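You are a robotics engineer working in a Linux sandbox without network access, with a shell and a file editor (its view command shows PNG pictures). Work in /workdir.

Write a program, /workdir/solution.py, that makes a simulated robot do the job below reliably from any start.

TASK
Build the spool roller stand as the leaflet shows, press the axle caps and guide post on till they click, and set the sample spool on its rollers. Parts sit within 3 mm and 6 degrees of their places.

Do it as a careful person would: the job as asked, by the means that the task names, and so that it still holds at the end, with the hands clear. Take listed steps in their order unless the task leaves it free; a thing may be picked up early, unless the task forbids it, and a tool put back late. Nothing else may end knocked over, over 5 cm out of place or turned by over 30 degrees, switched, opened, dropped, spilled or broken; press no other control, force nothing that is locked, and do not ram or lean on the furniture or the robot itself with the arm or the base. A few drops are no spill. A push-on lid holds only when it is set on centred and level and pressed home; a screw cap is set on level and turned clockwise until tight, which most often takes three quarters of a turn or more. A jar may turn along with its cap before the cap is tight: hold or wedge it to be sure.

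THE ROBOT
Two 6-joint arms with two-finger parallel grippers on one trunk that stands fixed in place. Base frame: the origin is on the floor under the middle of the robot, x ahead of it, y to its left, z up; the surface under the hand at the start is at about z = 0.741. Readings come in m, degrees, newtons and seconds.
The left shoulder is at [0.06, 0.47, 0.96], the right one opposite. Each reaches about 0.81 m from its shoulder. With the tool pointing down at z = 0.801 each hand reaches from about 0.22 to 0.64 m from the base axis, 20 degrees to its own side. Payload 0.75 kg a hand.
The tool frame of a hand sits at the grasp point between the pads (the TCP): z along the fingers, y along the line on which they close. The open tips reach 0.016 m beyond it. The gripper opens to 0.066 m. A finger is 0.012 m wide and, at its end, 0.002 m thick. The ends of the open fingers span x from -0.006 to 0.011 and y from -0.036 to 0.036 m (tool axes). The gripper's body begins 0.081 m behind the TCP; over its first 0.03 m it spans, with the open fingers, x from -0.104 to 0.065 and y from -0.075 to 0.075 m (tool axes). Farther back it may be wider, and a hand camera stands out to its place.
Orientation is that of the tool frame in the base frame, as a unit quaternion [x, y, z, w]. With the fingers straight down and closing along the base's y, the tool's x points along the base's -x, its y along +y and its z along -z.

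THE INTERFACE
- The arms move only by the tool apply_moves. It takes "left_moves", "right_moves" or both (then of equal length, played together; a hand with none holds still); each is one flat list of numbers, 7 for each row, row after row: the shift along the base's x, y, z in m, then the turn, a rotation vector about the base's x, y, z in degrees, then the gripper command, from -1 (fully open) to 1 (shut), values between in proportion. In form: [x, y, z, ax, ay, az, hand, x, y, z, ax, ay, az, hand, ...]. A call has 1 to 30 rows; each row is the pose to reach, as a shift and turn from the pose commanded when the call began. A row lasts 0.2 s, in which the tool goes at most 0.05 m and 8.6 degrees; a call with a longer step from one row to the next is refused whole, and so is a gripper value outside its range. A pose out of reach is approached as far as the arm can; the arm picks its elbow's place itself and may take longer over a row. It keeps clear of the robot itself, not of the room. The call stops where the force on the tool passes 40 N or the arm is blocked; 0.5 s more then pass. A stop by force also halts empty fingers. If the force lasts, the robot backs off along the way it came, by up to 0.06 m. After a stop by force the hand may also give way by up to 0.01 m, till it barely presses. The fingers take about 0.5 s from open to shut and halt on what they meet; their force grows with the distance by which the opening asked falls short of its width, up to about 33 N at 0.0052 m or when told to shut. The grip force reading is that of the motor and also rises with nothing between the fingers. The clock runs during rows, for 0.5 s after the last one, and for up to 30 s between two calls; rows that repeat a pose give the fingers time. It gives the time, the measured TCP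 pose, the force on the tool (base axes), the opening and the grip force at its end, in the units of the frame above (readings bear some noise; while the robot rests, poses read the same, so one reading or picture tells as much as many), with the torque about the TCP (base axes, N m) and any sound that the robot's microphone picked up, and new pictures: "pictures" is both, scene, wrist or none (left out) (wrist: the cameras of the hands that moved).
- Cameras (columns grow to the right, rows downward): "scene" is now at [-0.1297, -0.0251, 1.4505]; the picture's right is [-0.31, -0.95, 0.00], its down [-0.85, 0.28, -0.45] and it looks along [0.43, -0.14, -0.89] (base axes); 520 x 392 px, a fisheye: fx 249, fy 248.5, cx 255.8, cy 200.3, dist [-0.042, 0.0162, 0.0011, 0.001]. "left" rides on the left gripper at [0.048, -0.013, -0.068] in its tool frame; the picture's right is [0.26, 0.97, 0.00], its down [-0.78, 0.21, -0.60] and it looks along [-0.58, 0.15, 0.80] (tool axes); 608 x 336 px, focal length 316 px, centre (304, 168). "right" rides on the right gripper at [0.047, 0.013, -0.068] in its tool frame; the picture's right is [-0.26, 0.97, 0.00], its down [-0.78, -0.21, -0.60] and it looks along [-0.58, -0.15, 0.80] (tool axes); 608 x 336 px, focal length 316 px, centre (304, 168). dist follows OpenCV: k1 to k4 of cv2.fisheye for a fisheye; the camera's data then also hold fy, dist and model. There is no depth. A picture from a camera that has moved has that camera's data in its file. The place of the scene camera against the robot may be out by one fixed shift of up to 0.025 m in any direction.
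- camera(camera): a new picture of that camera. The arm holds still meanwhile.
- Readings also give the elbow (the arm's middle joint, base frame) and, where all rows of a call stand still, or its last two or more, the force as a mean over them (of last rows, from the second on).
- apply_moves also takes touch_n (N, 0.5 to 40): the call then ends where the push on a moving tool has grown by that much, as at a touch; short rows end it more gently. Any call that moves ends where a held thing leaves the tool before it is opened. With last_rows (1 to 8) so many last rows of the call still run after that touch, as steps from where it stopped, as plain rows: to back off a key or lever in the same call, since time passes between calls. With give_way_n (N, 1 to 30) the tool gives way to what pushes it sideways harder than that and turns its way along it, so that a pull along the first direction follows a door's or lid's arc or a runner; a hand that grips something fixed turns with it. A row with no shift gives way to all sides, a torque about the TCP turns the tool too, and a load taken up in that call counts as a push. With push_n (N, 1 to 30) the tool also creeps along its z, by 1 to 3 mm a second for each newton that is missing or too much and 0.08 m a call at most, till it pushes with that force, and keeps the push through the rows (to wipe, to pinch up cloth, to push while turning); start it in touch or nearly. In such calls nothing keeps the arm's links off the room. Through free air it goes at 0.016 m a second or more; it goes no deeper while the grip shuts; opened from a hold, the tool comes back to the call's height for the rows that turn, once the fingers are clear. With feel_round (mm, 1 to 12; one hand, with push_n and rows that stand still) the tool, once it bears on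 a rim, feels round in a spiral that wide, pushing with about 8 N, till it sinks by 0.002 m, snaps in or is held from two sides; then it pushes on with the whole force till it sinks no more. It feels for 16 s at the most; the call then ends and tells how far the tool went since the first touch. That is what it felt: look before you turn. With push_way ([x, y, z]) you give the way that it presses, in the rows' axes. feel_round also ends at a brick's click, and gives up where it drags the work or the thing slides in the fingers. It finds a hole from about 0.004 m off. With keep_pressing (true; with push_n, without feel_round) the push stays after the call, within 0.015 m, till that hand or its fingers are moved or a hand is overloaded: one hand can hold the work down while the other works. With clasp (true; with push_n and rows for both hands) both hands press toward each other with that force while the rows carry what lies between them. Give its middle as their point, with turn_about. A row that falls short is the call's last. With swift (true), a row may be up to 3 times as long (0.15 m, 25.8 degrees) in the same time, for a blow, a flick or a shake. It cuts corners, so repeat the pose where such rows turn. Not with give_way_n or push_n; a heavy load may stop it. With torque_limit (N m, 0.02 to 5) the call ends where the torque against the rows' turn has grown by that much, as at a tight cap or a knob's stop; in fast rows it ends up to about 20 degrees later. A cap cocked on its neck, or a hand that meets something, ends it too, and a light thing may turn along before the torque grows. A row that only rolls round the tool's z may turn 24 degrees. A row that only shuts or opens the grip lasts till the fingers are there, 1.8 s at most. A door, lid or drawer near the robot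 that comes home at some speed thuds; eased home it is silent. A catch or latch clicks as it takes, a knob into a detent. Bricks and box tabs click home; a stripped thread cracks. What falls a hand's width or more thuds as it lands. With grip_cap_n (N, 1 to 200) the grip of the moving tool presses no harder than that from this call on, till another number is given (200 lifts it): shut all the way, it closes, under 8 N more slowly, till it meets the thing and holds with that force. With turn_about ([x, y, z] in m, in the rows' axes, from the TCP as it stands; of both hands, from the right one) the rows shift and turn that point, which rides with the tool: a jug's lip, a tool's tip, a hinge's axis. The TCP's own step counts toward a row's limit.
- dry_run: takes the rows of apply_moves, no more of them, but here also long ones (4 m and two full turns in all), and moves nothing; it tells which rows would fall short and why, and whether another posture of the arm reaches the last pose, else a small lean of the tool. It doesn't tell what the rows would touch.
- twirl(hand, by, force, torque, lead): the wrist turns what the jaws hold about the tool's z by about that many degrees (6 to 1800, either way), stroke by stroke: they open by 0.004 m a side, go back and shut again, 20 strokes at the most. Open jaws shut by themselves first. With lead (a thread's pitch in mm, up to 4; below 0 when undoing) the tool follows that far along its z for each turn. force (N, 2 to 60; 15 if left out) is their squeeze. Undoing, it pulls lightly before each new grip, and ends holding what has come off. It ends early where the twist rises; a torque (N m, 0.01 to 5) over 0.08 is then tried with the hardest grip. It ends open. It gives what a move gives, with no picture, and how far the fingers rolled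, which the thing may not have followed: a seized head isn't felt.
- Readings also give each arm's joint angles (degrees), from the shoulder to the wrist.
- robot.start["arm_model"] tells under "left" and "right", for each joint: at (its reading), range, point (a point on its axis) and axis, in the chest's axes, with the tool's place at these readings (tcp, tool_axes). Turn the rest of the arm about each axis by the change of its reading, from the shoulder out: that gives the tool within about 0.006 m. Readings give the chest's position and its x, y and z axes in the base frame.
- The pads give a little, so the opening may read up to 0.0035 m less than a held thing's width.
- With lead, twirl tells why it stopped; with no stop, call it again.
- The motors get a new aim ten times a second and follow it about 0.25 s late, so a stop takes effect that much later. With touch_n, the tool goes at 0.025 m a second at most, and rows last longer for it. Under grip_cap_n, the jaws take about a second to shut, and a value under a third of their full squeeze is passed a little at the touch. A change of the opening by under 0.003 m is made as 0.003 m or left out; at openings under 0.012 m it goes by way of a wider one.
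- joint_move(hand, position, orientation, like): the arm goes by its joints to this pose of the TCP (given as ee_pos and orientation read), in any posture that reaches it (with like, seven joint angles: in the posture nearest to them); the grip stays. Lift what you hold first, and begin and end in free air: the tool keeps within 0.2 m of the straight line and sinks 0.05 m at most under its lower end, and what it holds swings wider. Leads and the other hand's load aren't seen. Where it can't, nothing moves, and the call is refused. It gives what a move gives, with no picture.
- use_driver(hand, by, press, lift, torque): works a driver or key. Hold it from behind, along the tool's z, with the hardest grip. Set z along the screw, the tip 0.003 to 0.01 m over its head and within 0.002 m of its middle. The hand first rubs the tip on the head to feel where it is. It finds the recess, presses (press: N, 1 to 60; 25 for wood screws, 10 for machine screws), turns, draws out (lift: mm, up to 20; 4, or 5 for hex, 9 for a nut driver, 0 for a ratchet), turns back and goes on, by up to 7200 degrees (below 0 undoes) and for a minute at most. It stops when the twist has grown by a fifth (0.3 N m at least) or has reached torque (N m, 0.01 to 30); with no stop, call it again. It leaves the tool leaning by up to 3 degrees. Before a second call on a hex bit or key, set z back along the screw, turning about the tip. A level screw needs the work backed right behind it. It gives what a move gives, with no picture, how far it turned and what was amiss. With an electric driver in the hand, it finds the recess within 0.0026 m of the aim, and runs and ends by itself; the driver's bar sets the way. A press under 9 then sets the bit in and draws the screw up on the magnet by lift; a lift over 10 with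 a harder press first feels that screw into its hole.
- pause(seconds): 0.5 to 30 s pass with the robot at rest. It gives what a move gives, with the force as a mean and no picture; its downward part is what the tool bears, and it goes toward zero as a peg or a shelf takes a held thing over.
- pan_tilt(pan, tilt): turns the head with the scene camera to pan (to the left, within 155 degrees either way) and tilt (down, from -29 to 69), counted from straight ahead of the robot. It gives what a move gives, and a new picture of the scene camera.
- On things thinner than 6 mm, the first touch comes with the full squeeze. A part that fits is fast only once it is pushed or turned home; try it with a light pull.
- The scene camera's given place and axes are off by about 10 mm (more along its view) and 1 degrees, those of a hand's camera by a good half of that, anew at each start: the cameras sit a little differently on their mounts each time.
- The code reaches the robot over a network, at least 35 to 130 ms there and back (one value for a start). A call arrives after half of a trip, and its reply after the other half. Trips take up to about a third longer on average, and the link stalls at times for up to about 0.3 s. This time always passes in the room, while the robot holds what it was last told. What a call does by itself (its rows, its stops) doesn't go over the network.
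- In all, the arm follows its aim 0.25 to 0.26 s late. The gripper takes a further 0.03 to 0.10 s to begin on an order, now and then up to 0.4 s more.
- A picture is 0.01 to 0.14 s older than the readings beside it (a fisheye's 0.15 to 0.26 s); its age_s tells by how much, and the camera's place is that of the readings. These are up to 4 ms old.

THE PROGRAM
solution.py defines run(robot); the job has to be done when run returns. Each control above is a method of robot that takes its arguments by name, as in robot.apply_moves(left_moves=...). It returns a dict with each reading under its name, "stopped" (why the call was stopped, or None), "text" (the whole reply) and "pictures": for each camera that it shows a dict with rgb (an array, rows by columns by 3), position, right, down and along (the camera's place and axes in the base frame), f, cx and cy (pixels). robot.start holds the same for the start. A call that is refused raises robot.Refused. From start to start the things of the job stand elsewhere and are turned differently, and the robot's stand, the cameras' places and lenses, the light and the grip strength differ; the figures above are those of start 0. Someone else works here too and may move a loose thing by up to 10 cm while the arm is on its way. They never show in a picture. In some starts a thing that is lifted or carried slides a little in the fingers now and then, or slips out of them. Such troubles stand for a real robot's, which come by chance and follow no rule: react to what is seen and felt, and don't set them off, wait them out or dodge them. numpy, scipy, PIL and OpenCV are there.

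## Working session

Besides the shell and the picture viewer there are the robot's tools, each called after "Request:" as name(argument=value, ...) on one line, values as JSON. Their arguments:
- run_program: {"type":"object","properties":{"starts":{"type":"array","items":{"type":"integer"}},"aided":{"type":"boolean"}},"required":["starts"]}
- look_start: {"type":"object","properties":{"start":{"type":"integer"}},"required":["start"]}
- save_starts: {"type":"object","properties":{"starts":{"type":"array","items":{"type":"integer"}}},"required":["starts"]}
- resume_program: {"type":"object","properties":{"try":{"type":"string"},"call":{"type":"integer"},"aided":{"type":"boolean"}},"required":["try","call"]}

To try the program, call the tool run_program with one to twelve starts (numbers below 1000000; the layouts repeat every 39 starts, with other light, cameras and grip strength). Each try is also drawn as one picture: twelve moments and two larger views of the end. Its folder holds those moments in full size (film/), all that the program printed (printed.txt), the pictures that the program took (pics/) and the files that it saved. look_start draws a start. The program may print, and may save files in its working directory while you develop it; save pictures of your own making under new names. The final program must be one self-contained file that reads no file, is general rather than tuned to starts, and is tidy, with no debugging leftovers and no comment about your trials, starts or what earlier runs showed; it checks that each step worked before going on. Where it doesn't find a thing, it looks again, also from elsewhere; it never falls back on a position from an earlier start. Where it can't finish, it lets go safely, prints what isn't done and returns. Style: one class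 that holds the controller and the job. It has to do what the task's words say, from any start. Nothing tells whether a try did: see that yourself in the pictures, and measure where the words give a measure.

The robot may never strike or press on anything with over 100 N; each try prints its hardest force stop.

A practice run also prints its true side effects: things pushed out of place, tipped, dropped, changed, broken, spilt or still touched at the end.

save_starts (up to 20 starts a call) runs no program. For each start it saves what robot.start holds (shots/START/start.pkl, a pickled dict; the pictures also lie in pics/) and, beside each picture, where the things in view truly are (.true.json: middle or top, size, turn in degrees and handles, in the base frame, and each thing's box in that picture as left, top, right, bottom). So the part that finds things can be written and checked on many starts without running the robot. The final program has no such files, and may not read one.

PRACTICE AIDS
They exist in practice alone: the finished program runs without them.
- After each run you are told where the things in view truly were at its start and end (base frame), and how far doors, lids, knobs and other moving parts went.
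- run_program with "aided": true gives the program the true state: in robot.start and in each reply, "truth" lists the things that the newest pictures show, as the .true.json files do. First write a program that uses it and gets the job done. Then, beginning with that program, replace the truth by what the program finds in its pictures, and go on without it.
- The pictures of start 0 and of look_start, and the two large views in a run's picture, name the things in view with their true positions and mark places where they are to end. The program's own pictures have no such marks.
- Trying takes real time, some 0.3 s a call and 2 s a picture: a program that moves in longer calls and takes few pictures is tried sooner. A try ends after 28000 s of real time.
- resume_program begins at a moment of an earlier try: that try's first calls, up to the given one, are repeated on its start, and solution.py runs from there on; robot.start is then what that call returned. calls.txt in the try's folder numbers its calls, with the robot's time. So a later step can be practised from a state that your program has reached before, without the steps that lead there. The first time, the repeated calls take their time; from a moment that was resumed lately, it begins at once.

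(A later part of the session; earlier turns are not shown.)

```bash
cd /workdir && cat > /tmp/e.py <<'E'
exec(open('/workdir/tools/ed.py').read())
sub('''LEAFLET = make_shape(''','''WORK_ROOM = make_shape(10, unseen=[box(-68, 68, -96, 96, -9, 80), box(-150, -43, -85, 125, 25, 80),
                                   box(43, 180, -55, 95, 25, 80), *(box(43, 170, y - 20, y + 20, 9, 80) for y in (-20, 60))])
LEAFLET = make_shape(''')
sub('''def free_spots(kind, outline, obstacles, table, pitch, yaws):''','''def overhang(outline, point):
    """How far a point lies outside the convex hull of an outline, seen from above."""
    return max(0, -cv2.pointPolygonTest(cv2.convexHull(np.float32(outline[:, :2])), point[:2].tolist(), True))


def free_spots(kind, outline, obstacles, table, pitch, yaws):''')
fn('stand','''
    def in_the_way(self, base):
        """The loose parts of later steps that lie where the axles need room, with the base at this pose."""
        return [part for part in self.parts[max(self.done + 1, AXLES_DONE):] if self.done < AXLES_DONE and not part.on
                and collide(WORK_ROOM, base, part.kind.shape, part.pose, 0)]

    def stand(self, stage, base):
        """The bodies of the stand on a base at this pose once so many steps are done, and the others that stay."""
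        built = [(BASE.shape, base)] + [(step.kind.shape, base @ step.seat) for step in STEPS[:stage]]
        return built, self.bodies(self.base, *self.parts[:stage], *self.in_the_way(base)) + self.fence
''')
fn('seat_station','''
    def seat_station(self, number, base):
        """Where a step's part is let go, on a base at this pose. A hand that is weak there costs more."""
        step, (built, around) = STEPS[number], self.stand(number + 1, base)
        station = make_station(step.kind, base @ pose(step.way * step.short) @ step.seat @ step.kind.freedom,
                               base[:3, :3] @ step.way * (step.depth + RUN_UP - step.short), self.table, around,
                               built[:-1])
        for costs, side in zip(station.costs, HANDS if step.holds else ()):
            costs += (26 / thrust(step, base, side)) ** 5
        return station
''')
fn('backing','''
    def backing(self, number, base, pusher):
        """How the other hand holds the base against a pusher's hand, or None."""
        return choose_touch(HANDS[pusher == 'left'], STEPS[number].holds, base, sum(self.stand(number + 1, base), []),
                            self.table)
''')
sub('''def overhang(''','''def thrust(step, base, pusher):
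    """The most newtons with which one hand can push a step's part while the other holds the base down."""
    line = apply(base, step.seat[:3, 3]), base[:3, :3] @ step.way
    return min(strength(pusher, *line), strength(HANDS[pusher == 'left'], *line) + TABLE_GRIP)


def overhang(''')
sub('HOLD_DOWN, TABLE_GRIP = 24, 11\n','')
sub('RUN_UP = 8 * MM\n','RUN_UP = 8 * MM\nHOLD_DOWN, TABLE_GRIP = 24, 11\n')
sub('way, backing.strength, helper)','way, thrust(step, known, arm.side), helper)')
sub('''    make_step(SPOOL, at(0, 20, 96), Z, 10)]
''','''    make_step(SPOOL, at(0, 20, 96), Z, 10)]
AXLES_DONE = 8
''')
fn('best_spot','''
    def supply(self, number):
        """Where a step's part will be picked up when its turn comes, with the least that this costs."""
        station = self.pick_station(self.parts[number], self.base, *self.parts[:number])
        choose_grip(station)
        station.least = grip_costs(station).min()
        return station

    def effort(self, number, base, supply, limit):
        """How awkward a step is on a base at this pose, beyond picking up its part. Exact only below a limit."""
        step = STEPS[number]
        plan = choose_grip(self.step_station(number, base), supply, limit=limit + supply.least)
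        if plan and step.presses:
            press, unpropped = self.pressing(number, base, step.ratchets), overhang(self.outline, (base @ step.seat)[:, 3])
            return max(plan.cost - supply.least, press.cost + (unpropped / (6 * MM)) ** 2) if press else np.inf
        return plan.cost - supply.least if plan else np.inf

    def best_spot(self, numbers, limit):
        """The pose of the base that makes the hardest of these steps easiest, and its cost if below a limit."""
        supplies = {n: self.supply(n) for n in sorted(numbers, key=lambda n: STEPS[n].kind not in (AXLE, CAP))}
        supplies = {n: supply for n, supply in supplies.items() if supply.least < np.inf}
        fixed = self.bodies(self.base, *self.parts[AXLES_DONE:] * (self.done < AXLES_DONE))
        spots = [self.base.pose, *free_spots(BASE, self.outline, fixed, self.table, 0.02, turns(Z, 24))]
        tolls = np.array([len(self.in_the_way(T)) + 1.5 * (T is not self.base.pose) for T in spots])
        worst, best = np.zeros(len(spots)), None
        for (k, T), (n, supply) in product(enumerate(spots), supplies.items()):
            if worst[k] + tolls[k] < limit:
                worst[k] = max(worst[k], grip_costs(supply, self.seat_station(n, T)).min() - supply.least)
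        for k in np.argsort(worst + tolls):
            for n, supply in supplies.items():
                if worst[k] + tolls[k] < limit:
                    worst[k] = max(worst[k], self.effort(n, spots[k], supply, limit - tolls[k]))
            if worst[k] + tolls[k] < limit:
                limit, best = worst[k] + tolls[k] - 0.1, spots[k]
        return best, limit
''')
fn('bring_within_reach','''
    def bring_within_reach(self, thing, target, keep_out=()):
        """Sets a thing down where a second grip can take it to a target, if no one grip serves or it must make room."""
        source = self.pick_station(thing)
        direct = not keep_out and choose_grip(source, target)
        limit, best = direct.cost - 3 if direct else np.inf, None
        if limit < grip_costs(source).min() + grip_costs(target).min():
            return
        spots = free_spots(thing.kind, self.outline, self.bodies(thing), self.table, 0.02, turns(Z, 12))
        stops = [self.table_station(thing, T) for T in spots
                 if not any(collide(shape, U, thing.kind.shape, T, 12 * MM) for shape, U in keep_out)]
        for stop in sorted(stops, key=lambda stop: grip_costs(source, stop).min() + grip_costs(stop, target).min()):
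            first = choose_grip(source, stop, limit=limit - grip_costs(stop, target).min())
            second = first and choose_grip(stop, target, limit=limit - first.cost)
            if second:
                limit, best = first.cost + second.cost - 0.2, stop
        if best:
            self.move_to_spot(thing, best.poses[0])

    def make_room(self, base):
        """Puts aside the loose parts that are in the way of the work on a base at this pose."""
        for part in self.in_the_way(base):
            self.bring_within_reach(part, self.seat_station(self.parts.index(part), base), [(WORK_ROOM, base)])
''')
fn('stage_base','''
    def stage_base(self):
        """Puts the base where the hands can do all the steps that remain, or else the next ones."""
        spot, limit = self.base.pose, 16
        for end, toll in (len(STEPS), 0), (AXLES_DONE, 2), (0, 8):
            found, cost = self.best_spot(range(self.done, max(end, self.done + 1)), limit - toll)
            if found is not None:
                spot, limit = found, cost + toll
        if spot is not self.base.pose:
            self.make_room(spot)
            self.bring_within_reach(self.base, self.table_station(self.base, spot))
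            self.move_to_spot(self.base, spot)
''')
E
python3 /tmp/e.py && ./build.sh && cat > tools/feas4.py <<'E'
_n=__name__; __name__='x'; exec(open('/workdir/tools/feas3.py').read())
if _n=='__main__':
  for s in map(int,sys.argv[1:]):
    b=builder(s); t0=time.time(); o=[]
    def mv(t,T):
        ok=choose_grip(b.pick_station(t),b.table_station(t,T)); o.append(t.kind.name.split()[-1][0].upper()+where(T)+(f'{ok.cost:.0f}' if ok else 'NOGRIP')); b.shift(t,T)
    b.move_to_spot=mv; b.stage_base()
    for n in range(12):
        b.done=n; e=b.effort(n,b.base.pose,b.supply(n),99)
        if e>8: b.stage_base(); e=b.effort(n,b.base.pose,b.supply(n),99)
        if n==6 and b.in_the_way(b.base.pose): o.append('STUCK'+str([t.kind.name for t in b.in_the_way(b.base.pose)]))
        if e>1.5: o.append(f'{n}:{e:.0f}')
        if n==6: o.append(f"F{thrust(STEPS[6],b.base.pose,'right'):.0f}")
        b.parts[n].on=b.base; b.parts[n].pose=b.base.pose@STEPS[n].seat
    print(s,f'{time.time()-t0:.0f}s',' '.join(o).replace('0.','.'),flush=True)
E
export OMP_NUM_THREADS=1 OPENBLAS_NUM_THREADS=1; (timeout 570 python3 tools/feas4.py 0 9 14 15 > /tmp/a.txt 2>&1 &  timeout 570 python3 tools/feas4.py 23 20 21 18 > /tmp/b.txt 2>&1; wait); tail /tmp/a.txt /tmp/b.txt
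```

```text
==> /tmp/a.txt <==
0 7s P(.42,.30,150)0 B(.36,.00,-105)1 6:2 F30
9 62s B(.56,-.08,75)1 B(.54,-.10,30)0 P(.42,-.26,30)0 B(.40,-.14,-165)1 B(.48,-.08,60)0 5:3 P(.42,-.28,30)0 B(.42,-.14,-30)0 6:10 F17 C(.52,-.20,-150)0 B(.42,-.06,-105)0 7:2 8:2 10:2
14 9s P(.58,.22,150)0 B(.44,.04,150)1 B(.42,.06,-90)0 6:4 F21 7:2
15 13s C(.54,-.12,-150)0 P(.52,-.16,90)0 B(.36,.00,-105)0 6:2 F30 7:2 B(.36,-.06,-75)0

==> /tmp/b.txt <==
23 11s P(.52,-.14,0)0 B(.40,.00,-90)1 0:2 6:3 F22 7:3 10:2
20 118s 6:inf F18 7:inf
21 11s P(.52,.24,150)0 B(.34,.18,-150)0 6:4 F24 B(.36,.18,-75)0 7:7 10:2
18 25s B(.42,-.04,45)0 B(.42,-.04,-75)0 6:9 F17 7:6 B(.44,-.12,-15)0
```

```bash
cd /workdir && cat > /tmp/e.py <<'E'
exec(open('/workdir/tools/ed.py').read())
sub("firm, free = ~grown(1 - inside, 12).T, (grown(inside, 20) & ~grown(taken, 5)).T","firm, free = ~grown(1 - inside, 4).T, ~grown(taken, 5).T")
fn('effort','''
    def effort(self, number, base, supply, limit):
        """How awkward a step is on a base at this pose, beyond picking up its part. Exact only below a limit."""
        step = STEPS[number]
        unpropped = (overhang(self.outline, (base @ step.seat)[:, 3]) / (7 * MM)) ** 2
        plan = choose_grip(self.step_station(number, base), supply, limit=limit + supply.least - unpropped)
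        if plan and step.presses:
            press = self.pressing(number, base, step.ratchets)
            return unpropped + max(plan.cost - supply.least, press.cost) if press else np.inf
        return unpropped + plan.cost - supply.least if plan else np.inf
''')
sub("*self.parts[AXLES_DONE:] * (self.done < AXLES_DONE))","*self.parts[AXLES_DONE:] * (self.done < AXLES_DONE)) + self.fence")
sub("spot, limit = self.base.pose, 16\n        for end, toll in (len(STEPS), 0), (AXLES_DONE, 2), (0, 8):","spot, limit = self.base.pose, 30\n        for end, toll in (0, 5), (AXLES_DONE, 1.5), (len(STEPS), 0):")
E
python3 /tmp/e.py && ./build.sh && sed -i 's/if e>8/if e>5/' tools/feas4.py
export OMP_NUM_THREADS=1 OPENBLAS_NUM_THREADS=1; (timeout 570 python3 tools/feas4.py 0 9 14 15 18 > /tmp/a.txt 2>&1 &  timeout 570 python3 tools/feas4.py 23 20 21 > /tmp/b.txt 2>&1; wait); tail -q /tmp/a.txt /tmp/b.txt
```

```text
0 12s P(.40,.30,150)0 B(.36,.00,-105)1 6:2 F30
9 51s B(.56,-.08,75)1 B(.54,-.10,30)0 P(.46,-.24,30)0 B(.44,-.12,-165)1 B(.38,-.14,0)0 5:2 6:5 F22 C(.50,-.22,-150)0 B(.38,-.04,-105)0 B(.38,-.12,0)0
14 24s P(.38,.24,-60)0 B(.38,.02,150)1 B(.38,.06,-105)0 F29 7:2 B(.42,.04,-45)0
15 14s C(.54,-.12,-150)0 P(.32,-.20,60)0 B(.36,.00,-105)0 6:2 F30 7:2
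18 29s B(.38,-.02,30)0 B(.42,-.06,0)0 2:2 B(.40,-.02,-90)0 6:3 F22 7:4 B(.44,-.12,-15)0
23 30s P(.52,-.14,0)0 B(.40,.00,-90)1 6:3 F22 7:3 10:2
20 115s C(.50,-.48,180)0 B(.38,-.20,-30)0 6:6 F19 C(.56,-.42,180)0 B(.42,-.14,-30)0 7:7 B(.40,-.36,-120)0
21 8s P(.50,.22,150)0 B(.34,.14,-150)0 6:3 F27 7:5
```

```bash
cd /workdir && cat > /tmp/e.py <<'E'
exec(open('/workdir/tools/ed.py').read())
sub('''def free_spots(''','''def slideway(start, goal, obstacles):
    """Poses along which the base slides past all obstacles, turning all along, early or late; or None."""
    step = gap(start, goal)
    count = 2 + int(max(norm(step[:3]) / (20 * MM), norm(step[3:]) / (12 * DEG)))
    even, early, late = np.linspace(0, 1, count), *np.clip(np.linspace((0, -1), (2, 1), 2 * count), 0, 1).T
    for shares in (even, even), (early, late), (late, early):
        way = [moved(start, step * np.repeat(share, 3)) for share in zip(*shares)][1:]
        if not any(collide(BASE.shape, T, shape, U, 2 * MM) for T in way for shape, U in obstacles):
            return way
    return None


def free_spots(''')
sub('''        return make_station(thing.kind, thing.pose @ thing.kind.alike, LIFT, self.table,
                            self.bodies(thing, *gone) + self.fence)''','''        return make_station(thing.kind, thing.pose @ thing.kind.alike, LIFT, self.table,
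                            self.bodies(thing, *gone) + self.fence, placed(self.group(thing)[1:], thing.pose))''')
fn('in_the_way','''
    def loose_parts(self):
        return [part for part in self.parts if not (part.on or part.lost)]

    def room(self, base, way=()):
        """The space that the base needs on its way to a pose, and that the axles need there."""
        return [(WORK_ROOM, base)] * (self.done < AXLES_DONE) + [(FOOTPRINT, T) for T in way]

    def in_the_way(self, room):
        return [part for part in self.loose_parts()
                if any(collide(shape, T, part.kind.shape, part.pose, 0) for shape, T in room)]
''')
sub("*self.in_the_way(base)) + self.fence","*self.in_the_way(self.room(base))) + self.fence")
sub('''WORK_ROOM = make_shape(''','''FOOTPRINT = make_shape(10, unseen=[box(-50, 50, -87, 87, -9, 40)])
WORK_ROOM = make_shape(''')
fn('best_spot','''
    def best_way(self, numbers, limit):
        """The slideway to where the hardest of these steps is easiest, and its cost; None unless below a limit."""
        supplies = {n: self.supply(n) for n in sorted(numbers, key=lambda n: STEPS[n].kind not in (AXLE, CAP))}
        supplies = {n: supply for n, supply in supplies.items() if supply.least < np.inf}
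        fixed = self.bodies(self.base, *self.loose_parts())
        spots = [self.base.pose, *free_spots(BASE, self.outline, fixed + self.fence, self.table, 0.02, turns(Z, 24))]
        tolls = np.array([len(self.in_the_way(self.room(T))) + 0.3 * norm(gap(self.base.pose, T)) for T in spots])
        tolls[1:] += 1.2
        worst, best = np.zeros(len(spots)), None
        for (k, T), (n, supply) in product(enumerate(spots), supplies.items()):
            if worst[k] + tolls[k] < limit:
                worst[k] = max(worst[k], grip_costs(supply, self.seat_station(n, T)).min() - supply.least)
        for k in np.argsort(worst + tolls):
            for n, supply in supplies.items():
                if worst[k] + tolls[k] < limit:
                    worst[k] = max(worst[k], self.effort(n, spots[k], supply, limit - tolls[k]))
            if worst[k] + tolls[k] < limit:
                way = slideway(self.base.pose, spots[k], fixed) if k else []
                if way is not None:
                    limit, best = worst[k] + tolls[k] - 0.1, way
        return best, limit
''')
fn('make_room','''
    def make_room(self, base, way=()):
        """Puts aside the loose parts that hinder the base on its way to a pose, or the work there."""
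        room = self.room(base, way)
        for part in self.in_the_way(room):
            if way or part is not self.parts[self.done]:
                self.bring_within_reach(part, self.seat_station(self.parts.index(part), base), room)

    def slide_base(self, way):
        """Slides the base along, with a new grip wherever the last one gets awkward."""
        stations = [self.table_station(self.base, T) for T in way]
        while stations:
            source = self.pick_station(self.base)
            count = next(count for count in range(len(stations), 0, -1)
                         if count == 1 or choose_grip(source, *stations[:count], limit=2 + 1.5 * count))
            arm, _ = self.seize(self.base, *stations[:count])
            for T in [self.base.pose] + [station.poses[0] for station in stations[:count]]:
                self.glide(arm, self.holding_at(arm, pose(Z * 1.5 * MM) @ T), stride=40 * MM, free=False)
                self.check_grip(arm)
            self.glide(arm, pose(-Z * 1.5 * MM) @ arm.pose, free=False)
            self.release(arm)
            self.confirm(self.base)
            del stations[:count]
''')
fn('stage_base','''
    def stage_base(self):
        """Puts the base where the hands can do all the steps that remain, or else the next ones."""
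        way, limit = [], 30
        tolls = {self.done + 1: 6, AXLES_DONE - 2: 3, AXLES_DONE: 1.5, len(STEPS): 0}
        for end in [end for end in tolls if end > self.done]:
            found, cost = self.best_way(range(self.done, end), limit - tolls[end])
            if found is not None:
                way, limit = found, cost + tolls[end]
        if way:
            self.make_room(way[-1], way)
            self.slide_base(way)
''')
sub('''    def seize(self, thing, target):
        """Takes hold of a thing with a grip that also serves the target station; returns the arm and the pose there."""''','''    def seize(self, thing, *targets):
        """Takes hold of a thing with a grip that also serves these stations; returns the arm and the last pose."""''')
sub("choose_grip(self.pick_station(thing), target)","choose_grip(self.pick_station(thing), *targets)")
sub("return arm, plan.poses[1]","return arm, plan.poses[-1]")
fn('inspect','''
    def check_grip(self, arm):
        if arm.width < arm.grip.width - 4 * MM:
            raise RuntimeError(f'the {arm.load.kind.name} slipped out of the fingers')

    def inspect(self, arm, views):
        """Measures how the load really lies in the fingers; tells whether the views show it."""
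        self.check_grip(arm)
        prior = certainty((1.5, 0.5, 1.5, 2, 5, 1.5), arm.load.pose, arm.pose @ pose(FINGERTIPS))
        return bool(self.recheck(arm.load, views, prior) or self.gauge(arm.load, views, prior))
''')
fn('lift','''
    def lift(self, arm, way=Z):
        for distance in 4 * MM, LIFT[2] - 4 * MM:
            self.glide(arm, pose(way * distance) @ arm.pose, free=False)
        self.check_grip(arm)
''')
fsub('/workdir/src/74_handle.py','''        for distance in 4 * MM, LIFT[2] - 4 * MM:
            self.glide(arm, pose(way * distance)''','''        for length in 4 * MM, LIFT[2] - 4 * MM:
            self.glide(arm, pose(way * length)''')
sub('''        begun = step.kind is AXLE and thing.on is self.base
        arm, goal = self.seize(thing, self.step_station(number, self.base.pose))
        seat = pose(step.seat[:3, 3], twist(inv(self.base.pose) @ goal)[3:])
        if begun:
            thing.on = self.base
        else:
            self.lift(arm)
''','''        if thing.on is not self.base:
            self.bring_within_reach(thing, self.step_station(number, self.base.pose))
        known = self.base.pose
        arm, goal = self.seize(thing, self.step_station(number, known))
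        seat, seated = pose(step.seat[:3, 3], twist(inv(known) @ goal)[3:]), arm.source[1] is self.base
        begun = seated and step.kind is AXLE
        if begun:
            thing.on = self.base
        else:
            self.lift(arm, known[:3, :3] @ step.way if seated else Z)
''')
sub('''        step, thing, out = STEPS[number], self.parts[number], self.seating(number)
        if thing.snapped or (out < 2.5 * MM and step.kind not in (CAP, POST)):
            return True
''','''        step, thing = STEPS[number], self.parts[number]
        if thing.lost:
            self.refind(thing)
        out = self.seating(number)
        if thing.snapped or (out < 2.5 * MM and step.kind not in (CAP, POST)):
            return True
        if self.effort(number, self.base.pose, self.supply(number), 6) > 6:
            self.stage_base()
        self.make_room(self.base.pose)
''')
sub("    while True:\n        costs = grip_costs(*stations)","    while True:\n        costs = grip_costs(*stations)")
fsub('/workdir/tools/hook.py','recover stage_base','slide_base stage_base')
E
python3 /tmp/e.py && ./build.sh && cat > tools/feas4.py <<'E'
_n=__name__; __name__='x'; exec(open('/workdir/tools/feas3.py').read())
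if _n=='__main__':
  for s in map(int,sys.argv[1:]):
    b=builder(s); t0=time.time(); o=[]
    def mv(t,T):
        ok=choose_grip(b.pick_station(t),b.table_station(t,T)); o.append(t.kind.name.split()[-1][0].upper()+('NOGRIP' if not ok else f'{ok.cost:.0f}' if ok.cost>1.5 else '')); b.shift(t,T)
    def seize(t,*st):
        p=choose_grip(b.pick_station(t),*st); a=b.arms[p.side]; a.load=t; b.shift(t,p.poses[-1]); o.append('B'+where(t.pose)); return a,0
    b.move_to_spot=mv; b.seize=seize; b.glide=b.check_grip=b.release=b.confirm=lambda *a,**k:0
    sb=b.slide_base
    def slide(way):
        if b.in_the_way([(FOOTPRINT,T) for T in way]): o.append('HIT')
        sb(way)
    b.slide_base=slide
    try:
      b.stage_base()
      for n in range(12):
        b.done=n; e=b.effort(n,b.base.pose,b.supply(n),99)
        if e>6: o.append(f'@{n}'); b.stage_base(); e=b.effort(n,b.base.pose,b.supply(n),99)
        b.make_room(b.base.pose)
        if n==6 and b.in_the_way(b.room(b.base.pose)): o.append('STUCK')
        if e>2.5: o.append(f'{n}:{e:.0f}')
        if n in (6,7) and thrust(STEPS[n],b.base.pose,'right')<24: o.append(f"F{thrust(STEPS[n],b.base.pose,'right'):.0f}")
        b.parts[n].on=b.base; b.parts[n].pose=b.base.pose@STEPS[n].seat
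    except Exception as e: o.append(repr(e))
    print(s,f'{time.time()-t0:.0f}s',' '.join(o).replace('0.','.'),flush=True)
E
export OMP_NUM_THREADS=1 OPENBLAS_NUM_THREADS=1; (python3 tools/feas4.py $(seq 0 2 38) > /tmp/a.txt 2>&1 &  python3 tools/feas4.py $(seq 1 2 38) > /tmp/b.txt 2>&1; wait); cat /tmp/a.txt /tmp/b.txt | sort -n
```

```text
0 14s P B(.36,.00,-105)
1 20s B(.36,.06,-90)
2 25s @6 B(.36,.04,-105)
3 20s C P B(.36,.00,-105)
4 19s @6 P B(.32,-.02,-90)
5 15s B(.44,.06,-0) @6 B(.40,.08,-105) 6:3 7:4 @10 B(.48,-.02,-75)
6 23s P @6 B(.40,.04,-90) 6:3 F22
7 13s B(.44,-.01,-62) B(.36,.00,-105)
8 13s B(.32,.00,-105)
9 35s C P B(.40,-.08,-120) @6 B(.38,-.08,-75) 6:6 F19 7:6 F22 9:5 @10 B(.44,-.12,-75)
10 21s B(.34,.02,-105)
11 13s B(.34,-.02,-90)
12 23s P B(.34,.00,-105)
13 17s B(.36,.00,-90)
14 26s B(.54,.14,75) @6 C P B(.38,.06,-105) @10 B(.46,-.02,-75)
15 30s B(.48,.00,60) @6 C P B(.34,-.02,-105) 7:3
16 29s B(.38,.08,150) @6 P B(.34,.06,-120) 6:3 @10 B(.38,.00,-75)
17 35s B(.42,.16,-60) @6 P B(.38,.06,-105) @10 B(.42,.00,-60)
18 24s B(.42,-.06,15) @6 B(.40,-.02,-90) 6:3 F22 7:4 @10 P B(.46,-.16,-90)
19 24s @6 P B(.56,.02,33) B(.56,.02,-63) B(.36,-.02,-90)
20 88s @6 C P B(.36,-.22,-30) 6:6 F21 @7 C B(.42,-.14,-30) 7:7 F20 @8 B(.38,-.26,-30)
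21 12s @6 P B(.32,.16,-150) 6:3 7:5 F20
22 16s B(.36,.00,-105)
23 34s B(.52,.02,30) @6 P B(.36,.00,-105) 7:3 @10 P B(.42,-.08,-105)
24 26s B(.38,.00,15) @6 P B(.38,.04,-105)
25 21s C B(.34,-.02,-165) @6 C B(.36,.02,-90)
26 30s @6 B(.36,-.02,-90) @10 B(.40,-.12,-90)
27 34s B(.34,.08,180) @6 P B(.36,.00,-105) 7:3
28 23s @6 B(.38,.04,-105) 7:3
29 32s P @6 B(.34,.12,-150) 6:3 7:3 F22
30 17s P B(.34,.00,-105)
31 14s B(.36,.00,-105)
32 15s B(.34,.02,-105) @10 B(.38,-.08,-90)
33 30s @6 B(.36,.06,-105) @10 P B(.50,-.04,-90)
34 35s B(.38,-.04,15) @6 C B(.40,.00,-90) 6:3 F22 7:3
35 21s P B(.34,.02,-105)
36 31s B(.40,.04,165) @6 P B(.40,.06,-90) 6:3 F22 10:3
37 16s P B(.32,.00,-105)
38 25s @6 P B(.36,.00,-105)
```

```bash
cd /workdir && python3 - <<'E'
exec(open('/workdir/tools/ed.py').read())
sub("{self.done + 1: 6, AXLES_DONE - 2: 3, AXLES_DONE: 1.5, len(STEPS): 0}","{self.done + 1: 10, AXLES_DONE - 2: 7, AXLES_DONE: 2.5, len(STEPS): 0}")
E
./build.sh; cat tools/ov.sh tools/fd.sh
```

```text
#!/bin/sh
# overview of a run
python3 /workdir/tools/ev.py $1 ${2:-0} ${3:-9999} '^(> press|> tamp|> line_up|> refind|> move_to|PRINT (seat|trouble|dbg vice)|TEXT)' | cut -c1-64 | sed 's/^[0-9]* dbg vice /v/; s/^\(v.*\) \[.*/\1/; s/> line_up \(.\).*/L\1/; s/> press_home.*/P/; s/> tamp.*/T/; s/^[0-9]* seat /s/; s/ *$//' | tr '\n' ';'; echo
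#!/bin/sh
# compact feed / vice log
python3 /workdir/tools/ev.py $1 ${2:-0} ${3:-9999} '^(PRINT|TEXT|REF)' | cut -c1-60 | sed 's/^[0-9]* dbg feed //; s/^[0-9]* dbg vice /v/; s/^[0-9]* REFUSED.*/R/; s/ \[/:/; s/\] //' | tr '\n' ';'; echo
```

Request:
run_program(starts=[0,1,2,8], aided=true)

```text
start 0: the program ran to its end; ended at 1590 s after 1199 calls; force stops 4, the hardest at 40 N; side effects: none; picture: runs/088_start0/film.png
truly, at the start (base frame, m): roller stand base middle [0.49, -0.024, 0.754], turned 17.0 degrees; blue bearing middle [0.387, 0.23, 0.761], turned -175.0 degrees; blue bearing middle [0.394, 0.158, 0.761], turned -175.0 degrees; blue bearing middle [0.452, 0.236, 0.761], turned -175.0 degrees; blue bearing middle [0.458, 0.164, 0.761], turned -175.0 degrees; flanged roller middle [0.525, 0.207, 0.763], turned -175.0 degrees; flanged roller middle [0.594, 0.213, 0.763], turned -175.0 degrees; steel axle middle [0.35, -0.217, 0.759], turned -3.0 degrees; steel axle middle [0.403, -0.218, 0.759], turned -3.0 degrees; small sample spool middle [0.511, -0.218, 0.815], turned -2.0 degrees; black axle cap middle [0.423, 0.355, 0.75], turned 75.0 degrees; filament guide post middle [0.327, 0.022, 0.775], turned -114.0 degrees; axle rack middle [0.458, -0.217, 0.75], turned -92.0 degrees; bearing rack middle [0.495, 0.204, 0.752], turned -85.0 degrees; planet gear middle [0.514, -0.374, 0.754], turned -84.0 degrees; ring gear middle [0.411, -0.477, 0.753], turned -91.0 degrees
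truly, at the end (base frame, m): roller stand base middle [0.358, 0.013, 0.754], turned -101.0 degrees; blue bearing middle [0.423, 0.037, 0.765], turned -11.0 degrees; blue bearing middle [0.408, -0.034, 0.77], turned -8.0 degrees; blue bearing middle [0.345, 0.052, 0.765], turned -11.0 degrees; flanged roller middle [0.417, 0.003, 0.768], turned -35.0 degrees; flanged roller middle [0.338, 0.017, 0.764], turned 169.0 degrees; steel axle middle [0.398, -0.076, 0.761], turned -103.0 degrees; steel axle middle [0.403, -0.219, 0.759], turned -3.0 degrees; small sample spool middle [0.511, -0.218, 0.815], turned -2.0 degrees; filament guide post middle [0.39, 0.297, 0.775], turned -30.0 degrees; axle rack middle [0.458, -0.217, 0.75], turned -92.0 degrees; planet gear middle [0.514, -0.374, 0.754], turned -84.0 degrees; ring gear middle [0.411, -0.477, 0.753], turned -91.0 degrees; planet gear middle [0.594, -0.39, 0.754], turned -77.0 degrees; bearing rack middle [0.496, 0.204, 0.752], turned -85.0 degrees; planet gear middle [0.538, -0.449, 0.754], turned -91.0 degrees
trouble: 2 stopped (left hand): the held thing left the tool; the commanded pose is now the measured one
trouble: 6 stopped (right hand): the force on the tool passed its limit at 40 N (the readings are from after the stop); the commanded pose is now the measured one
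trouble: 6 the axle cannot be gripped
trouble: 6 stopped (right hand): the force on the tool passed its limit at 40 N (the readings are from after the stop); the commanded pose is now the measured one
trouble: 6 stopped (right hand): the force on the tool passed its limit at 40 N (the readings are from after the stop); the commanded pose is now the measured one
trouble: 6 the fingers missed the axle
trouble: 6 stopped (right hand): the force on the tool passed its limit at 40 N (the readings are from after the stop); the commanded pose is now the measured one
trouble: 6 the base does not show where it should be
EXC RuntimeError(RuntimeError('the base does not show where it should be')) ['build:1775', 'persist:1765']
1199 calls 147 pics 1590.1 s; real 1561

start 1: the simulator could not run this start; take another

start 2: the simulator could not run this start; take another

start 8: the program ran to its end; ended at 1958 s after 1419 calls; force stops 1, the hardest at 40 N; side effects: rs roller is still touched; picture: runs/088_start8/film.png
truly, at the start (base frame, m): roller stand base middle [0.376, -0.079, 0.752], turned 151.0 degrees; blue bearing middle [0.328, 0.188, 0.76], turned 174.0 degrees; blue bearing middle [0.393, 0.181, 0.76], turned 174.0 degrees; blue bearing middle [0.385, 0.11, 0.76], turned 174.0 degrees; flanged roller middle [0.458, 0.138, 0.762], turned 174.0 degrees; flanged roller middle [0.528, 0.131, 0.762], turned 174.0 degrees; steel axle middle [0.367, -0.283, 0.758], turned 2.0 degrees; steel axle middle [0.42, -0.279, 0.758], turned 2.0 degrees; small sample spool middle [0.528, -0.268, 0.814], turned 4.0 degrees; black axle cap middle [0.291, 0.268, 0.749], turned 79.0 degrees; filament guide post middle [0.313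, -0.247, 0.773], turned -52.0 degrees; axle rack middle [0.475, -0.272, 0.749], turned -86.0 degrees; planet gear middle [0.503, -0.441, 0.752], turned -76.0 degrees; bearing rack middle [0.428, 0.141, 0.75], turned -96.0 degrees; planet gear middle [0.584, -0.446, 0.752], turned -69.0 degrees; planet gear middle [0.537, -0.513, 0.752], turned -83.0 degrees
truly, at the end (base frame, m): roller stand base middle [0.319, 0.013, 0.752], turned -94.0 degrees; blue bearing middle [0.382, 0.044, 0.764], turned 5.0 degrees; blue bearing middle [0.377, -0.026, 0.764], turned -12.0 degrees; blue bearing middle [0.302, 0.051, 0.764], turned 176.0 degrees; blue bearing middle [0.297, -0.021, 0.764], turned -29.0 degrees; flanged roller middle [0.379, 0.01, 0.763], turned 176.0 degrees; flanged roller middle [0.3, 0.014, 0.763], turned -175.0 degrees; steel axle middle [0.379, 0.008, 0.764], turned -4.0 degrees; steel axle middle [0.298, -0.005, 0.764], turned 172.0 degrees; small sample spool middle [0.529, -0.267, 0.814], turned 4.0 degrees; black axle cap middle [0.241, 0.13, 0.749], turned 74.0 degrees; bearing rack middle [0.429, 0.141, 0.75], turned -96.0 degrees; axle rack middle [0.476, -0.271, 0.749], turned -86.0 degrees; roller stand leaflet middle [0.727, -0.003, 0.873], turned -87.0 degrees
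trouble: 6 stopped in row 3 (right hand): the force on the tool passed its limit at 40 N (the readings are from after the stop); the commanded pose is now the measured one
trouble: 7 the base does not show where it should be
trouble: 7 the base does not show where it should be
trouble: 7 the base does not show where it should be
trouble: 7 the base does not show where it should be
trouble: 7 the base does not show where it should be
trouble: 7 the base does not show where it should be
EXC RuntimeError(RuntimeError('the base does not show where it should be')) ['build:1775', 'persist:1765']
1419 calls 121 pics 1957.5 s; real 2486
```

```bash
cd /workdir; cat tools/ev.py; tools/fd.sh 088_start0 | cut -c1-2600; echo; tools/fd.sh 088_start8 | cut -c1-4200; ls runs/088_start1 runs/088_start2 2>&1 | head; free -g | head -2
```

```text
import sys,glob,re
d=sorted(glob.glob(f'/workdir/runs/{sys.argv[1]}*'),key=len)[0]; lo,hi=(int(sys.argv[2]),int(sys.argv[3])) if len(sys.argv)>3 else (0,10**6); pat=sys.argv[4] if len(sys.argv)>4 else '^(?!sfit)'
for l in open(d+'/ev.txt'):
    p=l.split(None,2)
    if len(p)<3 or not p[0].isdigit() or not lo<=int(p[0])<=hi or not re.search(pat,p[2]): continue
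    s=re.sub(r'\s+',' ',p[2]).replace('PRINT ','').replace('recheck ','').replace('[ ','[').replace(' ]',']'); s=re.sub(r'-?0\.(?=[ \]])','0',s); s=re.sub(r'(\d)\.0?(?=[ \]])',r'\1',s); s=re.sub(r'(?<!\d)0\.','.',s); s=re.sub(r'^fit ','f',s); s=s.replace(' tilt 0 ',' ')
    if 'y' not in sys.argv[5:]: s=re.sub(r' yaw \S+','',s)
    print(p[0],s[:230])
271 seat 0:0 0 -.32.1 ;335 seat 1:.4 -.5 -1.31.5 ;350 TEXT stopped (left hand): the held thing left the tool; ;352 trouble: 2 stopped (left hand): the held thing left the ;421 seat 2:.4 0 0.9 ;486 seat 3:0 0 -.6.7 ;548 TEXT right hand out of reach, approached as far as the a;579 seat 4:-.3 -.3 -.4.4 ;640 seat 5:-.5 .1 -.1.2 ;0:5.5 -.1 -.4;1:2.4 -.2 .7;0:.2 0 0;0:.2 .1 0;2:.2 .1 0;4:0 .1 .5;5:0 .1 -.1;0:72.3 .2 .3;2:72 .2 .2;4:71.9 .2 .8;6:71.1 .2 .9;7:69.7 -.3 .3;8:69.5 0 .3;10:69.5 -.3 -.3;12:69.4 -.3 -.3;14:68.4 .3 .2;15:67.8 .5 .4;17:67.5 .3 .2;18:66.9 .1 .3;20:66.8 .2 .6;22:66.2 .4 .6;23:65.8 .3 .8;25:65.3 .7 .9;27:65.1 .8 1.1;751 TEXT stopped (right hand): the force on the tool passed ;753 trouble: 6 stopped (right hand): the force on the tool p;776 seat 6:87.4 -.2 -1.15.2 ;820 trouble: 6 the axle cannot be gripped ;829 seat 6:86 -2.3 -5.97.1 ;0:68.1 -1.3 .1;1:68 -.5 0;3:67.8 -.6 -.3;5:67.5 .4 .1;7:67.3 .5 .4;9:67.2 .5 .4;11:67 .5 .3;13:67 .4 .2;15:67 .4 .3;17:66.8 .3 .3;18:66.6 -.1 .2;20:66.5 .3 .4;22:66.1 .3 .6;24:65.4 .2 1.3;26:65 .8 1.3;27:64.7 1 1.5;29:64.3 1.2 1.4;897 TEXT stopped (right hand): the force on the tool passed ;899 trouble: 6 stopped (right hand): the force on the tool p;922 seat 6:84.7 -2 -6.96 ;0:66.5 -1.3 -.7;2:65.9 -.3 -.3;4:65.8 .4 -.1;6:65.8 .2 -.1;7:65.6 .2 .4;9:65.3 .2 .4;11:65.2 .1 .4;13:65 0 .3;15:65 0 .5;17:64.8 -.2 .5;19:64.4 .3 .1;21:63.9 .1 .4;23:63.1 .7 .9;24:61.9 .8 1.5;25:61.7 .9 1.2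;27:60.6 .6 1.1;28:56.7 .4 3.3;1005 TEXT stopped (right hand): the force on the tool passed;1007 trouble: 6 stopped (right hand): the force on the tool ;1029 seat 6:83 1.7 -5.38.6 ;1062 trouble: 6 the fingers missed the axle ;1078 seat 6:80.9 -.8 -11.99.9 ;0:63.5 -.2 -1.2;2:63 -.3 0;4:62.9 -.1 0;6:62.8 0 0;8:62.6 .1 .2;10:62.5 .2 .3;12:62.3 .3 .6;13:62 .2 .6;15:62.2 -.3 .2;17:61.7 .7 .8;19:61.4 .5 .7;21:61.3 .6 .7;23:60.7 .7 .8;25:58.8 1.1 2.7;25:57.9 1.7 2;26:56 1.6 3.3;1175 TEXT stopped (right hand): the force on the tool passed;1177 trouble: 6 stopped (right hand): the force on the tool ;1199 trouble: 6 the base does not show where it should be ;1199 EXC RuntimeError(RuntimeError('the base does not show w;1199 1199 calls 147 pics 1590.1 s; real 1561 ;

237 seat 0:.2 -.2 -.51.3 ;298 seat 1:-.2 .1 -.1.2 ;349 seat 2:0 0 -.51.3 ;405 seat 3:.3 0 -.12.8 ;457 seat 4:.9 .1 .7.3 ;516 seat 5:.6 .3 0.1 ;544 TEXT left hand out of reach, approached as far as the ar;0:6.9 .5 .1;1:4.9 -.9 0;1:2.2 -.7 -.1;0:1.4 -.4 -.4;1:1 .3 -.3;3:1 .3 -.2;5:1 .4 -.1;5:1 .3 -.1;0:73.1 0 .6;2:73 .1 -.4;4:72.9 .2 -.3;6:73 .1 .8;8:73 .1 .8;10:71.4 0 .3;10:71 0 .2;12:71 .2 -.2;14:71 .3 -.3;16:69.5 .6 .7;17:68.6 .6 .9;18:68.4 .6 1;20:65.1 -1.5 .7;19:62.6 -.5 .2;18:59.2 .4 .2;18:57 -.2 .1;17:55.9 0 .2;18:55 .6 0;19:52.6 -.2 .6;19:47.9 -.4 .6;17:47.4 .3 -.2;19:47.1 .6 -.5;20:47 .5 -.5;22:44.3 -1.5 .4;21:38.1 -.5 2.6;18:33.9 .1 1.3;17:32.2 .2 0;18:31.9 .5 -.2;19:31.7 .5 -.2;21:27.7 -.6 1.1;19:22.7 -.1 1.1;17:20.7 -.1 .4;17:19.2 .5 .3;17:16.7 .7 .4;17:14.4 .8 .2;17:12.5 .4 .1;17:10.9 .8 .2;R;R;18:9.5 .3 .2;R;R;18:7.3 .6 .5;R;R;18:4.2 .4 .6;R;R;17:2.5 .4 .6;R;R;R;18:1.8 .6 .5;R;R;R;19:1.1 .6 -.1;R;R;21:.5 .5 -.1;R;R;22:.1 .5 .3;R;R;24:.1 .5 .4;R;R;713 TEXT stopped in row 3 (right hand): the force on the too;715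 trouble: 6 stopped in row 3 (right hand): the force on t;737 seat 6:18.6 -.3 .31.2 ;756 TEXT right hand out of reach, approached as far as the a;R;R;763 TEXT right hand out of reach, approached as far as the a;765 TEXT right hand out of reach, approached as far as the a;R;768 TEXT right hand out of reach, approached as far as the a;770 TEXT right hand out of reach, approached as far as the a;772 TEXT right hand out of reach, approached as far as the a;R;R;778 TEXT right hand out of reach, approached as far as the a;R;R;R;R;R;R;R;R;R;R;R;R;802 TEXT right hand out of reach, approached as far as the a;R;R;R;R;R;832 TEXT right hand out of reach, approached as far as the a;R;R;R;v1 17.9 ;R;v9 17.3 ;v16 16.6 ;R;851 TEXT right hand out of reach, approached as far as the a;v27 16.2 ;v26 15.9 ;vr 25 12.8 ;v26 13.2 ;vr 24 12.5 ;867 TEXT left hand out of reach, approached as far as the ar;vr 28 10.8 ;v28 10.5 ;vr 25 9.8 ;vr 26 8.1 ;R;v26 7.7 ;vr 24 7.1 ;vr 27 5 ;v27 4.7 ;vr 29 3.3 ;vr 28 .9 ;v28 .9 ;915 TEXT left hand out of reach, approached as far as the ar;vr 25 .3 ;R;vr 23 -.4 ;v29 -1.4 ;929 TEXT left hand out of reach, approached as far as the ar;vr 26 -2.5 ;934 TEXT left hand out of reach, approached as far as the ar;vr 25 -2.8 ;vr 25 -2.8 ;R;958 TEXT right hand out of reach, approached as far as the a;R;961 TEXT right hand out of reach, approached as far as the a;R;964 TEXT right hand out of reach, approached as far as the a;990 seat 6:0 -.6 .7.5 ;0:4.6 -1.1 .1;0:1.3 .3 -.2;0:-.2 .2 .8;0:71.9 .4 0;2:72 -.2 -.2;4:71.9 .5 .9;6:71.8 -.7 -.2;8:69.8 .3 .5;8:69.8 .9 -.1;10:69.8 .5 .3;12:69.6 -.3 -.2;14:68.4 .3 .4;14:66.7 .4 .8;15:66.5 .3 .2;17:66.5 -.3 -.1;19:66.4 -.5 -.1;21:66.1 -.3 -.2;23:59.7 -.5 2.7;20:43.3 -1.8 4.3;17:40.2 .6 -.4;16:39 .6 -.5;17:37.2 .5 -.6;17:35.7 .7 -.8;18:34.1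 .6 -.4;18:30.4 .3 .5;17:27.2 -.3 .1;16:25.4 .1 .3;16:23 0 .1;16:20.5 .3 .2;15:19.3 .1 .2;16:16.9 0 0;16:14.8 .4 0;16:12.4 .2 -.3;16:10.8 .1 -.2;16:9 .1 -.1;16:4.9 -.1 .2;14:2.4 -.1 .1;14:1 -.1 0;15:1 -.1 -.1;17:.9 -.1 -.1;19:.7 .1 -.4;20:.5 .1 -.5;22:-.4 -.2 -.2;1190 seat 7:18.5 0 01.1 ;1207 TEXT right hand out of reach, approached as far as the ;1208 trouble: 7 the base does not show where it should be ;1233 seat 7:18.7 -.2 .21.7 ;1248 TEXT right hand out of reach, approached as far as the ;1249 trouble: 7 the base does not show where it should be ;1273 seat 7:18.8 -.4 .32.2 ;1288 TEXT right hand out of reach, approached as far as the ;1289 trouble: 7 the base does not show where it should be ;1314 seat 7:18.7 -.5 .42.8 ;1330 TEXT right hand out of reach, approached as far as the ;1331 trouble: 7 the base does not show where it should be ;1356 seat 7:18.7 -.5 .32.8 ;1374 TEXT right hand out of reach, approached as far as the ;1375 trouble: 7 the base does not show where it should be ;1400 seat 7:18.7 -.5 .43 ;1418 TEXT right hand out of reach, approached as far as the ;1419 trouble: 7 the base does not show where it should be ;1419 EXC RuntimeError(RuntimeError('the base does not show w;1419 1419 calls 121 pics 1957.5 s; real 2486 ;
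runs/088_start1:
pics
printed.txt
solution.py

runs/088_start2:
pics
printed.txt
solution.py
               total        used        free      shared  buff/cache   available
Mem:               3           0           3           0           0           3
```

```bash
cd /workdir && for s in 1 2; do cat runs/088_start$s/printed.txt | cut -c1-100 | head -12; ls runs/088_start$s/pics/*.png | wc -l; ls -l --time-style=+%T runs/088_start$s/pics/ -rt | tail -2 | cut -c25-;  done; ls -l --time-style=+%T runs/088_start8/ev.txt runs/088_start1/printed.txt runs/088_start1/solution.py| cut -c25-; ps aux | grep -c python
```

```text
trouble: 7 stopped (right hand): the force on the tool passed its limit at 40 N (the readings are fr
trouble: 7 there is no free way for the hand
trouble: 7 there is no free way for the hand
trouble: 7 there is no free way for the hand
trouble: 8 the axle cap cannot be gripped
solution.py:1673: RuntimeWarning: invalid value encountered in scalar subtract
  first = choose_grip(source, stop, limit=limit - grip_costs(stop, target).min())
146
 234153 00:00:00 000_left.png
    196 00:00:00 000_left.json
trouble: 6 stopped (right hand): the force on the tool passed its limit at 40 N (the readings are fr
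trouble: 6 the axle cannot be gripped
trouble: 6 the axle cannot be gripped
trouble: 7 stopped (right hand): the held thing left the tool; the commanded pose is now the measure
trouble: 7 the axle cannot be gripped
solution.py:1673: RuntimeWarning: invalid value encountered in scalar subtract
  first = choose_grip(source, stop, limit=limit - grip_costs(stop, target).min())
146
 259341 00:00:00 000_left.png
    197 00:00:00 000_left.json
   501 10:10:06 runs/088_start1/printed.txt
 98588 09:16:57 runs/088_start1/solution.py
 45644 09:58:25 runs/088_start8/ev.txt
2
```

```bash
cd /workdir && python3 - <<'E'
exec(open('/workdir/tools/ed.py').read())
sub("        if plan.cost >= limit:\n","        if not plan.cost < limit:\n")
sub('''            first = choose_grip(source, stop, limit=limit - grip_costs(stop, target).min())
''','''            onward = grip_costs(stop, target).min()
            first = onward < limit and choose_grip(source, stop, limit=limit - onward)
''')
fsub('/workdir/tools/hook.py',"    instrument(); LAST.start = robot.start; t0 = time.time()\n","""    instrument(); LAST.start = robot.start; t0 = time.time()
    import threading, ctypes; me = threading.get_ident()
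    def dog():
        n, t = 0, time.time()
        while time.time() - t < 900 and time.time() - t0 < 9000:
            time.sleep(5)
            if len(CALLS) != n: n, t = len(CALLS), time.time()
        ctypes.pythonapi.PyThreadState_SetAsyncExc(ctypes.c_ulong(me), ctypes.py_object(TimeoutError))
    threading.Thread(target=dog, daemon=True).start()
""")
E
./build.sh; grep -h -E 'REFUSED|reach' runs/088_start8/ev.txt | cut -c13-220 | sed 's/[0-9]\+/N/g' | sort | uniq -c | sort -rn | head -4; grep -E 'reach' runs/088_start8/ev.txt | sed -n '2p;$p' | cut -c1-220; cat tools/st.py tools/xr.py; cat > /tmp/q.py <<'E'
exec(open('/workdir/solution.py').read())
L=pickle.load(open('runs/088_start8/log.pkl','rb'))
for d in L['drv']:
    if d[0] in (544,756,763,770,790,850,867,1207,700):
        T=forward(d[1],d[4]); U=forward(d[1],d[5]); c=np.vstack([apply(U,s.corners) for s in hand_shapes(60)]); 
        _print(d[0],d[1],(d[4]/DEG).round(),((d[5]-d[4])/DEG).round(1),'tcp',U[:3,3],'z',U[:3,2],'wrist',chain(d[1],d[5])[4,:3,3])
E
python3 /tmp/q.py
```

```text
     54 REFUSED it found no way there; nothing moved
     19 TEXT right hand out of reach, approached as far as the arm can: row N (row N: the arm would meet the robot's body; short by N.N m and N.N degrees)
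      4 TEXT left hand out of reach, approached as far as the arm can: row N (row N: the arm can't take that pose from this posture; short by N.N m and N.N degrees)
      1 TEXT left hand out of reach, approached as far as the arm can: row N (row N: the arm would meet the robot's body; short by N.N m and N.N degrees)
 756 1025.0 TEXT right hand out of reach, approached as far as the arm can: row 3 (row 3: the arm would meet the robot's body; short by 0.023 m and 0.0 degrees)
1418 1957.5 TEXT right hand out of reach, approached as far as the arm can: row 27 (row 27: the arm would meet the robot's body; short by 0.011 m and 1.0 degrees)
# exec after solution.py: state(RUN, step) gives a Builder without a robot
import glob, pickle
def state(run, step):
    d = sorted(glob.glob(f'/workdir/runs/{run}*'),key=len)[0]; L = pickle.load(open(d + '/log.pkl', 'rb'))
    b = Builder(Record(start=L['start'])); unsnap(b, L['states'][step][1]); return b

print = _print

def rel(b, y):
    T = LAST.truth; B = [t for t in T if t['name'] == 'roller stand base']
    if not B: return 'no base'
    B = B[0]; F = inv(pose([*B['centre'][:2], B['foot_top_z'][0]], Z * B['yaw'] * DEG)); s = f"B{B['centre'][0]*1000:.0f},{B['centre'][1]*1000:.0f}"
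    for t in T:
        p = apply(F, t['centre']) / MM - [0, y, 24]
        if TN.get(t['name']) in (BEARING, AXLE, ROLLER, CAP) and abs(p[1]) < 15 and abs(p[0]) < 130 and (TN[t['name']] in (AXLE, CAP) or p[2] > 1.5 or abs(t['tilt'] - 90) > 1):
            s += f" |{p[0]:.0f} {p[1]:.0f} {p[2]:.0f} t{t['tilt']-90}"
    return s
544 left [-85.  43.  87.  60.  70. -12.] [ 3.4 -2.7  0.9 -2.9  0.7 -0.1] tcp [0.28 0.03 0.85] z [ 0.78  0.16 -0.6 ] wrist [ 0.13 -0.    0.97]
756 right [ 74.  43.  87. -50.  56. -71.] [ 0.3 -4.6  1.8  1.1  1.9 -2. ] tcp [ 0.32 -0.03  0.83] z [ 0.64 -0.09 -0.76] wrist [ 0.19 -0.02  0.98]
763 right [ 73.  42.  88. -50.  56. -72.] [ 0.5 -3.4  1.1  0.8  1.3 -1. ] tcp [ 0.32 -0.03  0.83] z [ 0.64 -0.08 -0.76] wrist [ 0.19 -0.02  0.98]
770 right [ 72.  46.  86. -52.  54. -70.] [ 0.7 -6.6  1.9  1.   2.  -1. ] tcp [ 0.33 -0.03  0.82] z [ 0.65 -0.06 -0.76] wrist [ 0.2  -0.02  0.98]
790 right [ 72.  46.  85. -51.  54. -71.] [-0.1  0.4 -0.5 -2.3 -1.5  1.9] tcp [ 0.34 -0.02  0.78] z [ 0.65 -0.07 -0.75] wrist [ 0.21 -0.01  0.93]
1207 right [ 81.  37.  98. -55.  51. 113.] [-2.6 -1.9  0.2  2.3  1.3 -4. ] tcp [ 0.27 -0.04  0.81] z [ 0.64 -0.01 -0.77] wrist [ 0.14 -0.04  0.97]
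```

```bash
cd /workdir && cat > /tmp/x.py <<'E'

def run(robot):
    import re, pickle
    b = Builder(robot); rng = np.random.default_rng(0); out = []
    for k in range(150):
        side = HANDS[k % 2]; T0 = b.arms[side].pose
        y = rng.uniform(-.12, .35) * (1 if side == 'left' else -1); z = rng.uniform(.76, .88)
        az, lean, roll = rng.uniform(-100, 100), rng.uniform(0, 55), rng.uniform(-180, 180)
        G = pose((.40, y, z)) @ at(turn=Z * az) @ at(turn=Y * (180 - lean)) @ at(turn=Z * roll)
        if not strain(side, G) < 9: continue
        g = gap(T0, G); rows = [np.r_[g[:3] * s, g[3:] / DEG * s, -1] for s in (.33, .66)] + [np.r_[g[:3] - X * .012 * i, g[3:] / DEG, -1] for i in range(28)]
        t = robot.dry_run(**{side + '_moves': np.ravel(rows).tolist()})['text']; out.append((side, G, t))
    pickle.dump(out, open('body.pkl', 'wb'))
E
./build.sh /tmp/x.py
```

```text
(no output)
```

Request:
run_program(starts=[8])

```text
start 8: the program ran to its end; ended at 8 s after 119 calls; force stops 0; side effects: none; picture: runs/089_start8/film.png
truly, at the start (base frame, m): roller stand base middle [0.376, -0.079, 0.752], turned 151.0 degrees; blue bearing middle [0.328, 0.188, 0.76], turned 174.0 degrees; blue bearing middle [0.393, 0.181, 0.76], turned 174.0 degrees; blue bearing middle [0.385, 0.11, 0.76], turned 174.0 degrees; flanged roller middle [0.458, 0.138, 0.762], turned 174.0 degrees; flanged roller middle [0.528, 0.131, 0.762], turned 174.0 degrees; steel axle middle [0.367, -0.283, 0.758], turned 2.0 degrees; steel axle middle [0.42, -0.279, 0.758], turned 2.0 degrees; small sample spool middle [0.528, -0.268, 0.814], turned 4.0 degrees; black axle cap middle [0.291, 0.268, 0.749], turned 79.0 degrees; filament guide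 post middle [0.313, -0.247, 0.773], turned -52.0 degrees; axle rack middle [0.475, -0.272, 0.749], turned -86.0 degrees; planet gear middle [0.503, -0.441, 0.752], turned -76.0 degrees; bearing rack middle [0.428, 0.141, 0.75], turned -96.0 degrees; planet gear middle [0.584, -0.446, 0.752], turned -69.0 degrees; planet gear middle [0.537, -0.513, 0.752], turned -83.0 degrees
truly, at the end (base frame, m): roller stand base middle [0.376, -0.079, 0.752], turned 151.0 degrees; blue bearing middle [0.328, 0.188, 0.76], turned 174.0 degrees; blue bearing middle [0.393, 0.181, 0.76], turned 174.0 degrees; blue bearing middle [0.385, 0.11, 0.76], turned 174.0 degrees; flanged roller middle [0.458, 0.138, 0.762], turned 174.0 degrees; flanged roller middle [0.528, 0.131, 0.762], turned 174.0 degrees; steel axle middle [0.367, -0.283, 0.758], turned 2.0 degrees; steel axle middle [0.42, -0.279, 0.758], turned 2.0 degrees; small sample spool middle [0.528, -0.268, 0.814], turned 4.0 degrees; black axle cap middle [0.291, 0.268, 0.749], turned 79.0 degrees; filament guide post middle [0.313, -0.247, 0.773], turned -52.0 degrees; axle rack middle [0.475, -0.272, 0.749], turned -86.0 degrees; planet gear middle [0.503, -0.441, 0.752], turned -76.0 degrees; bearing rack middle [0.428, 0.141, 0.75], turned -96.0 degrees; planet gear middle [0.584, -0.446, 0.752], turned -69.0 degrees; planet gear middle [0.537, -0.513, 0.752], turned -83.0 degrees
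119 calls 0 pics 0 s; real 20
```

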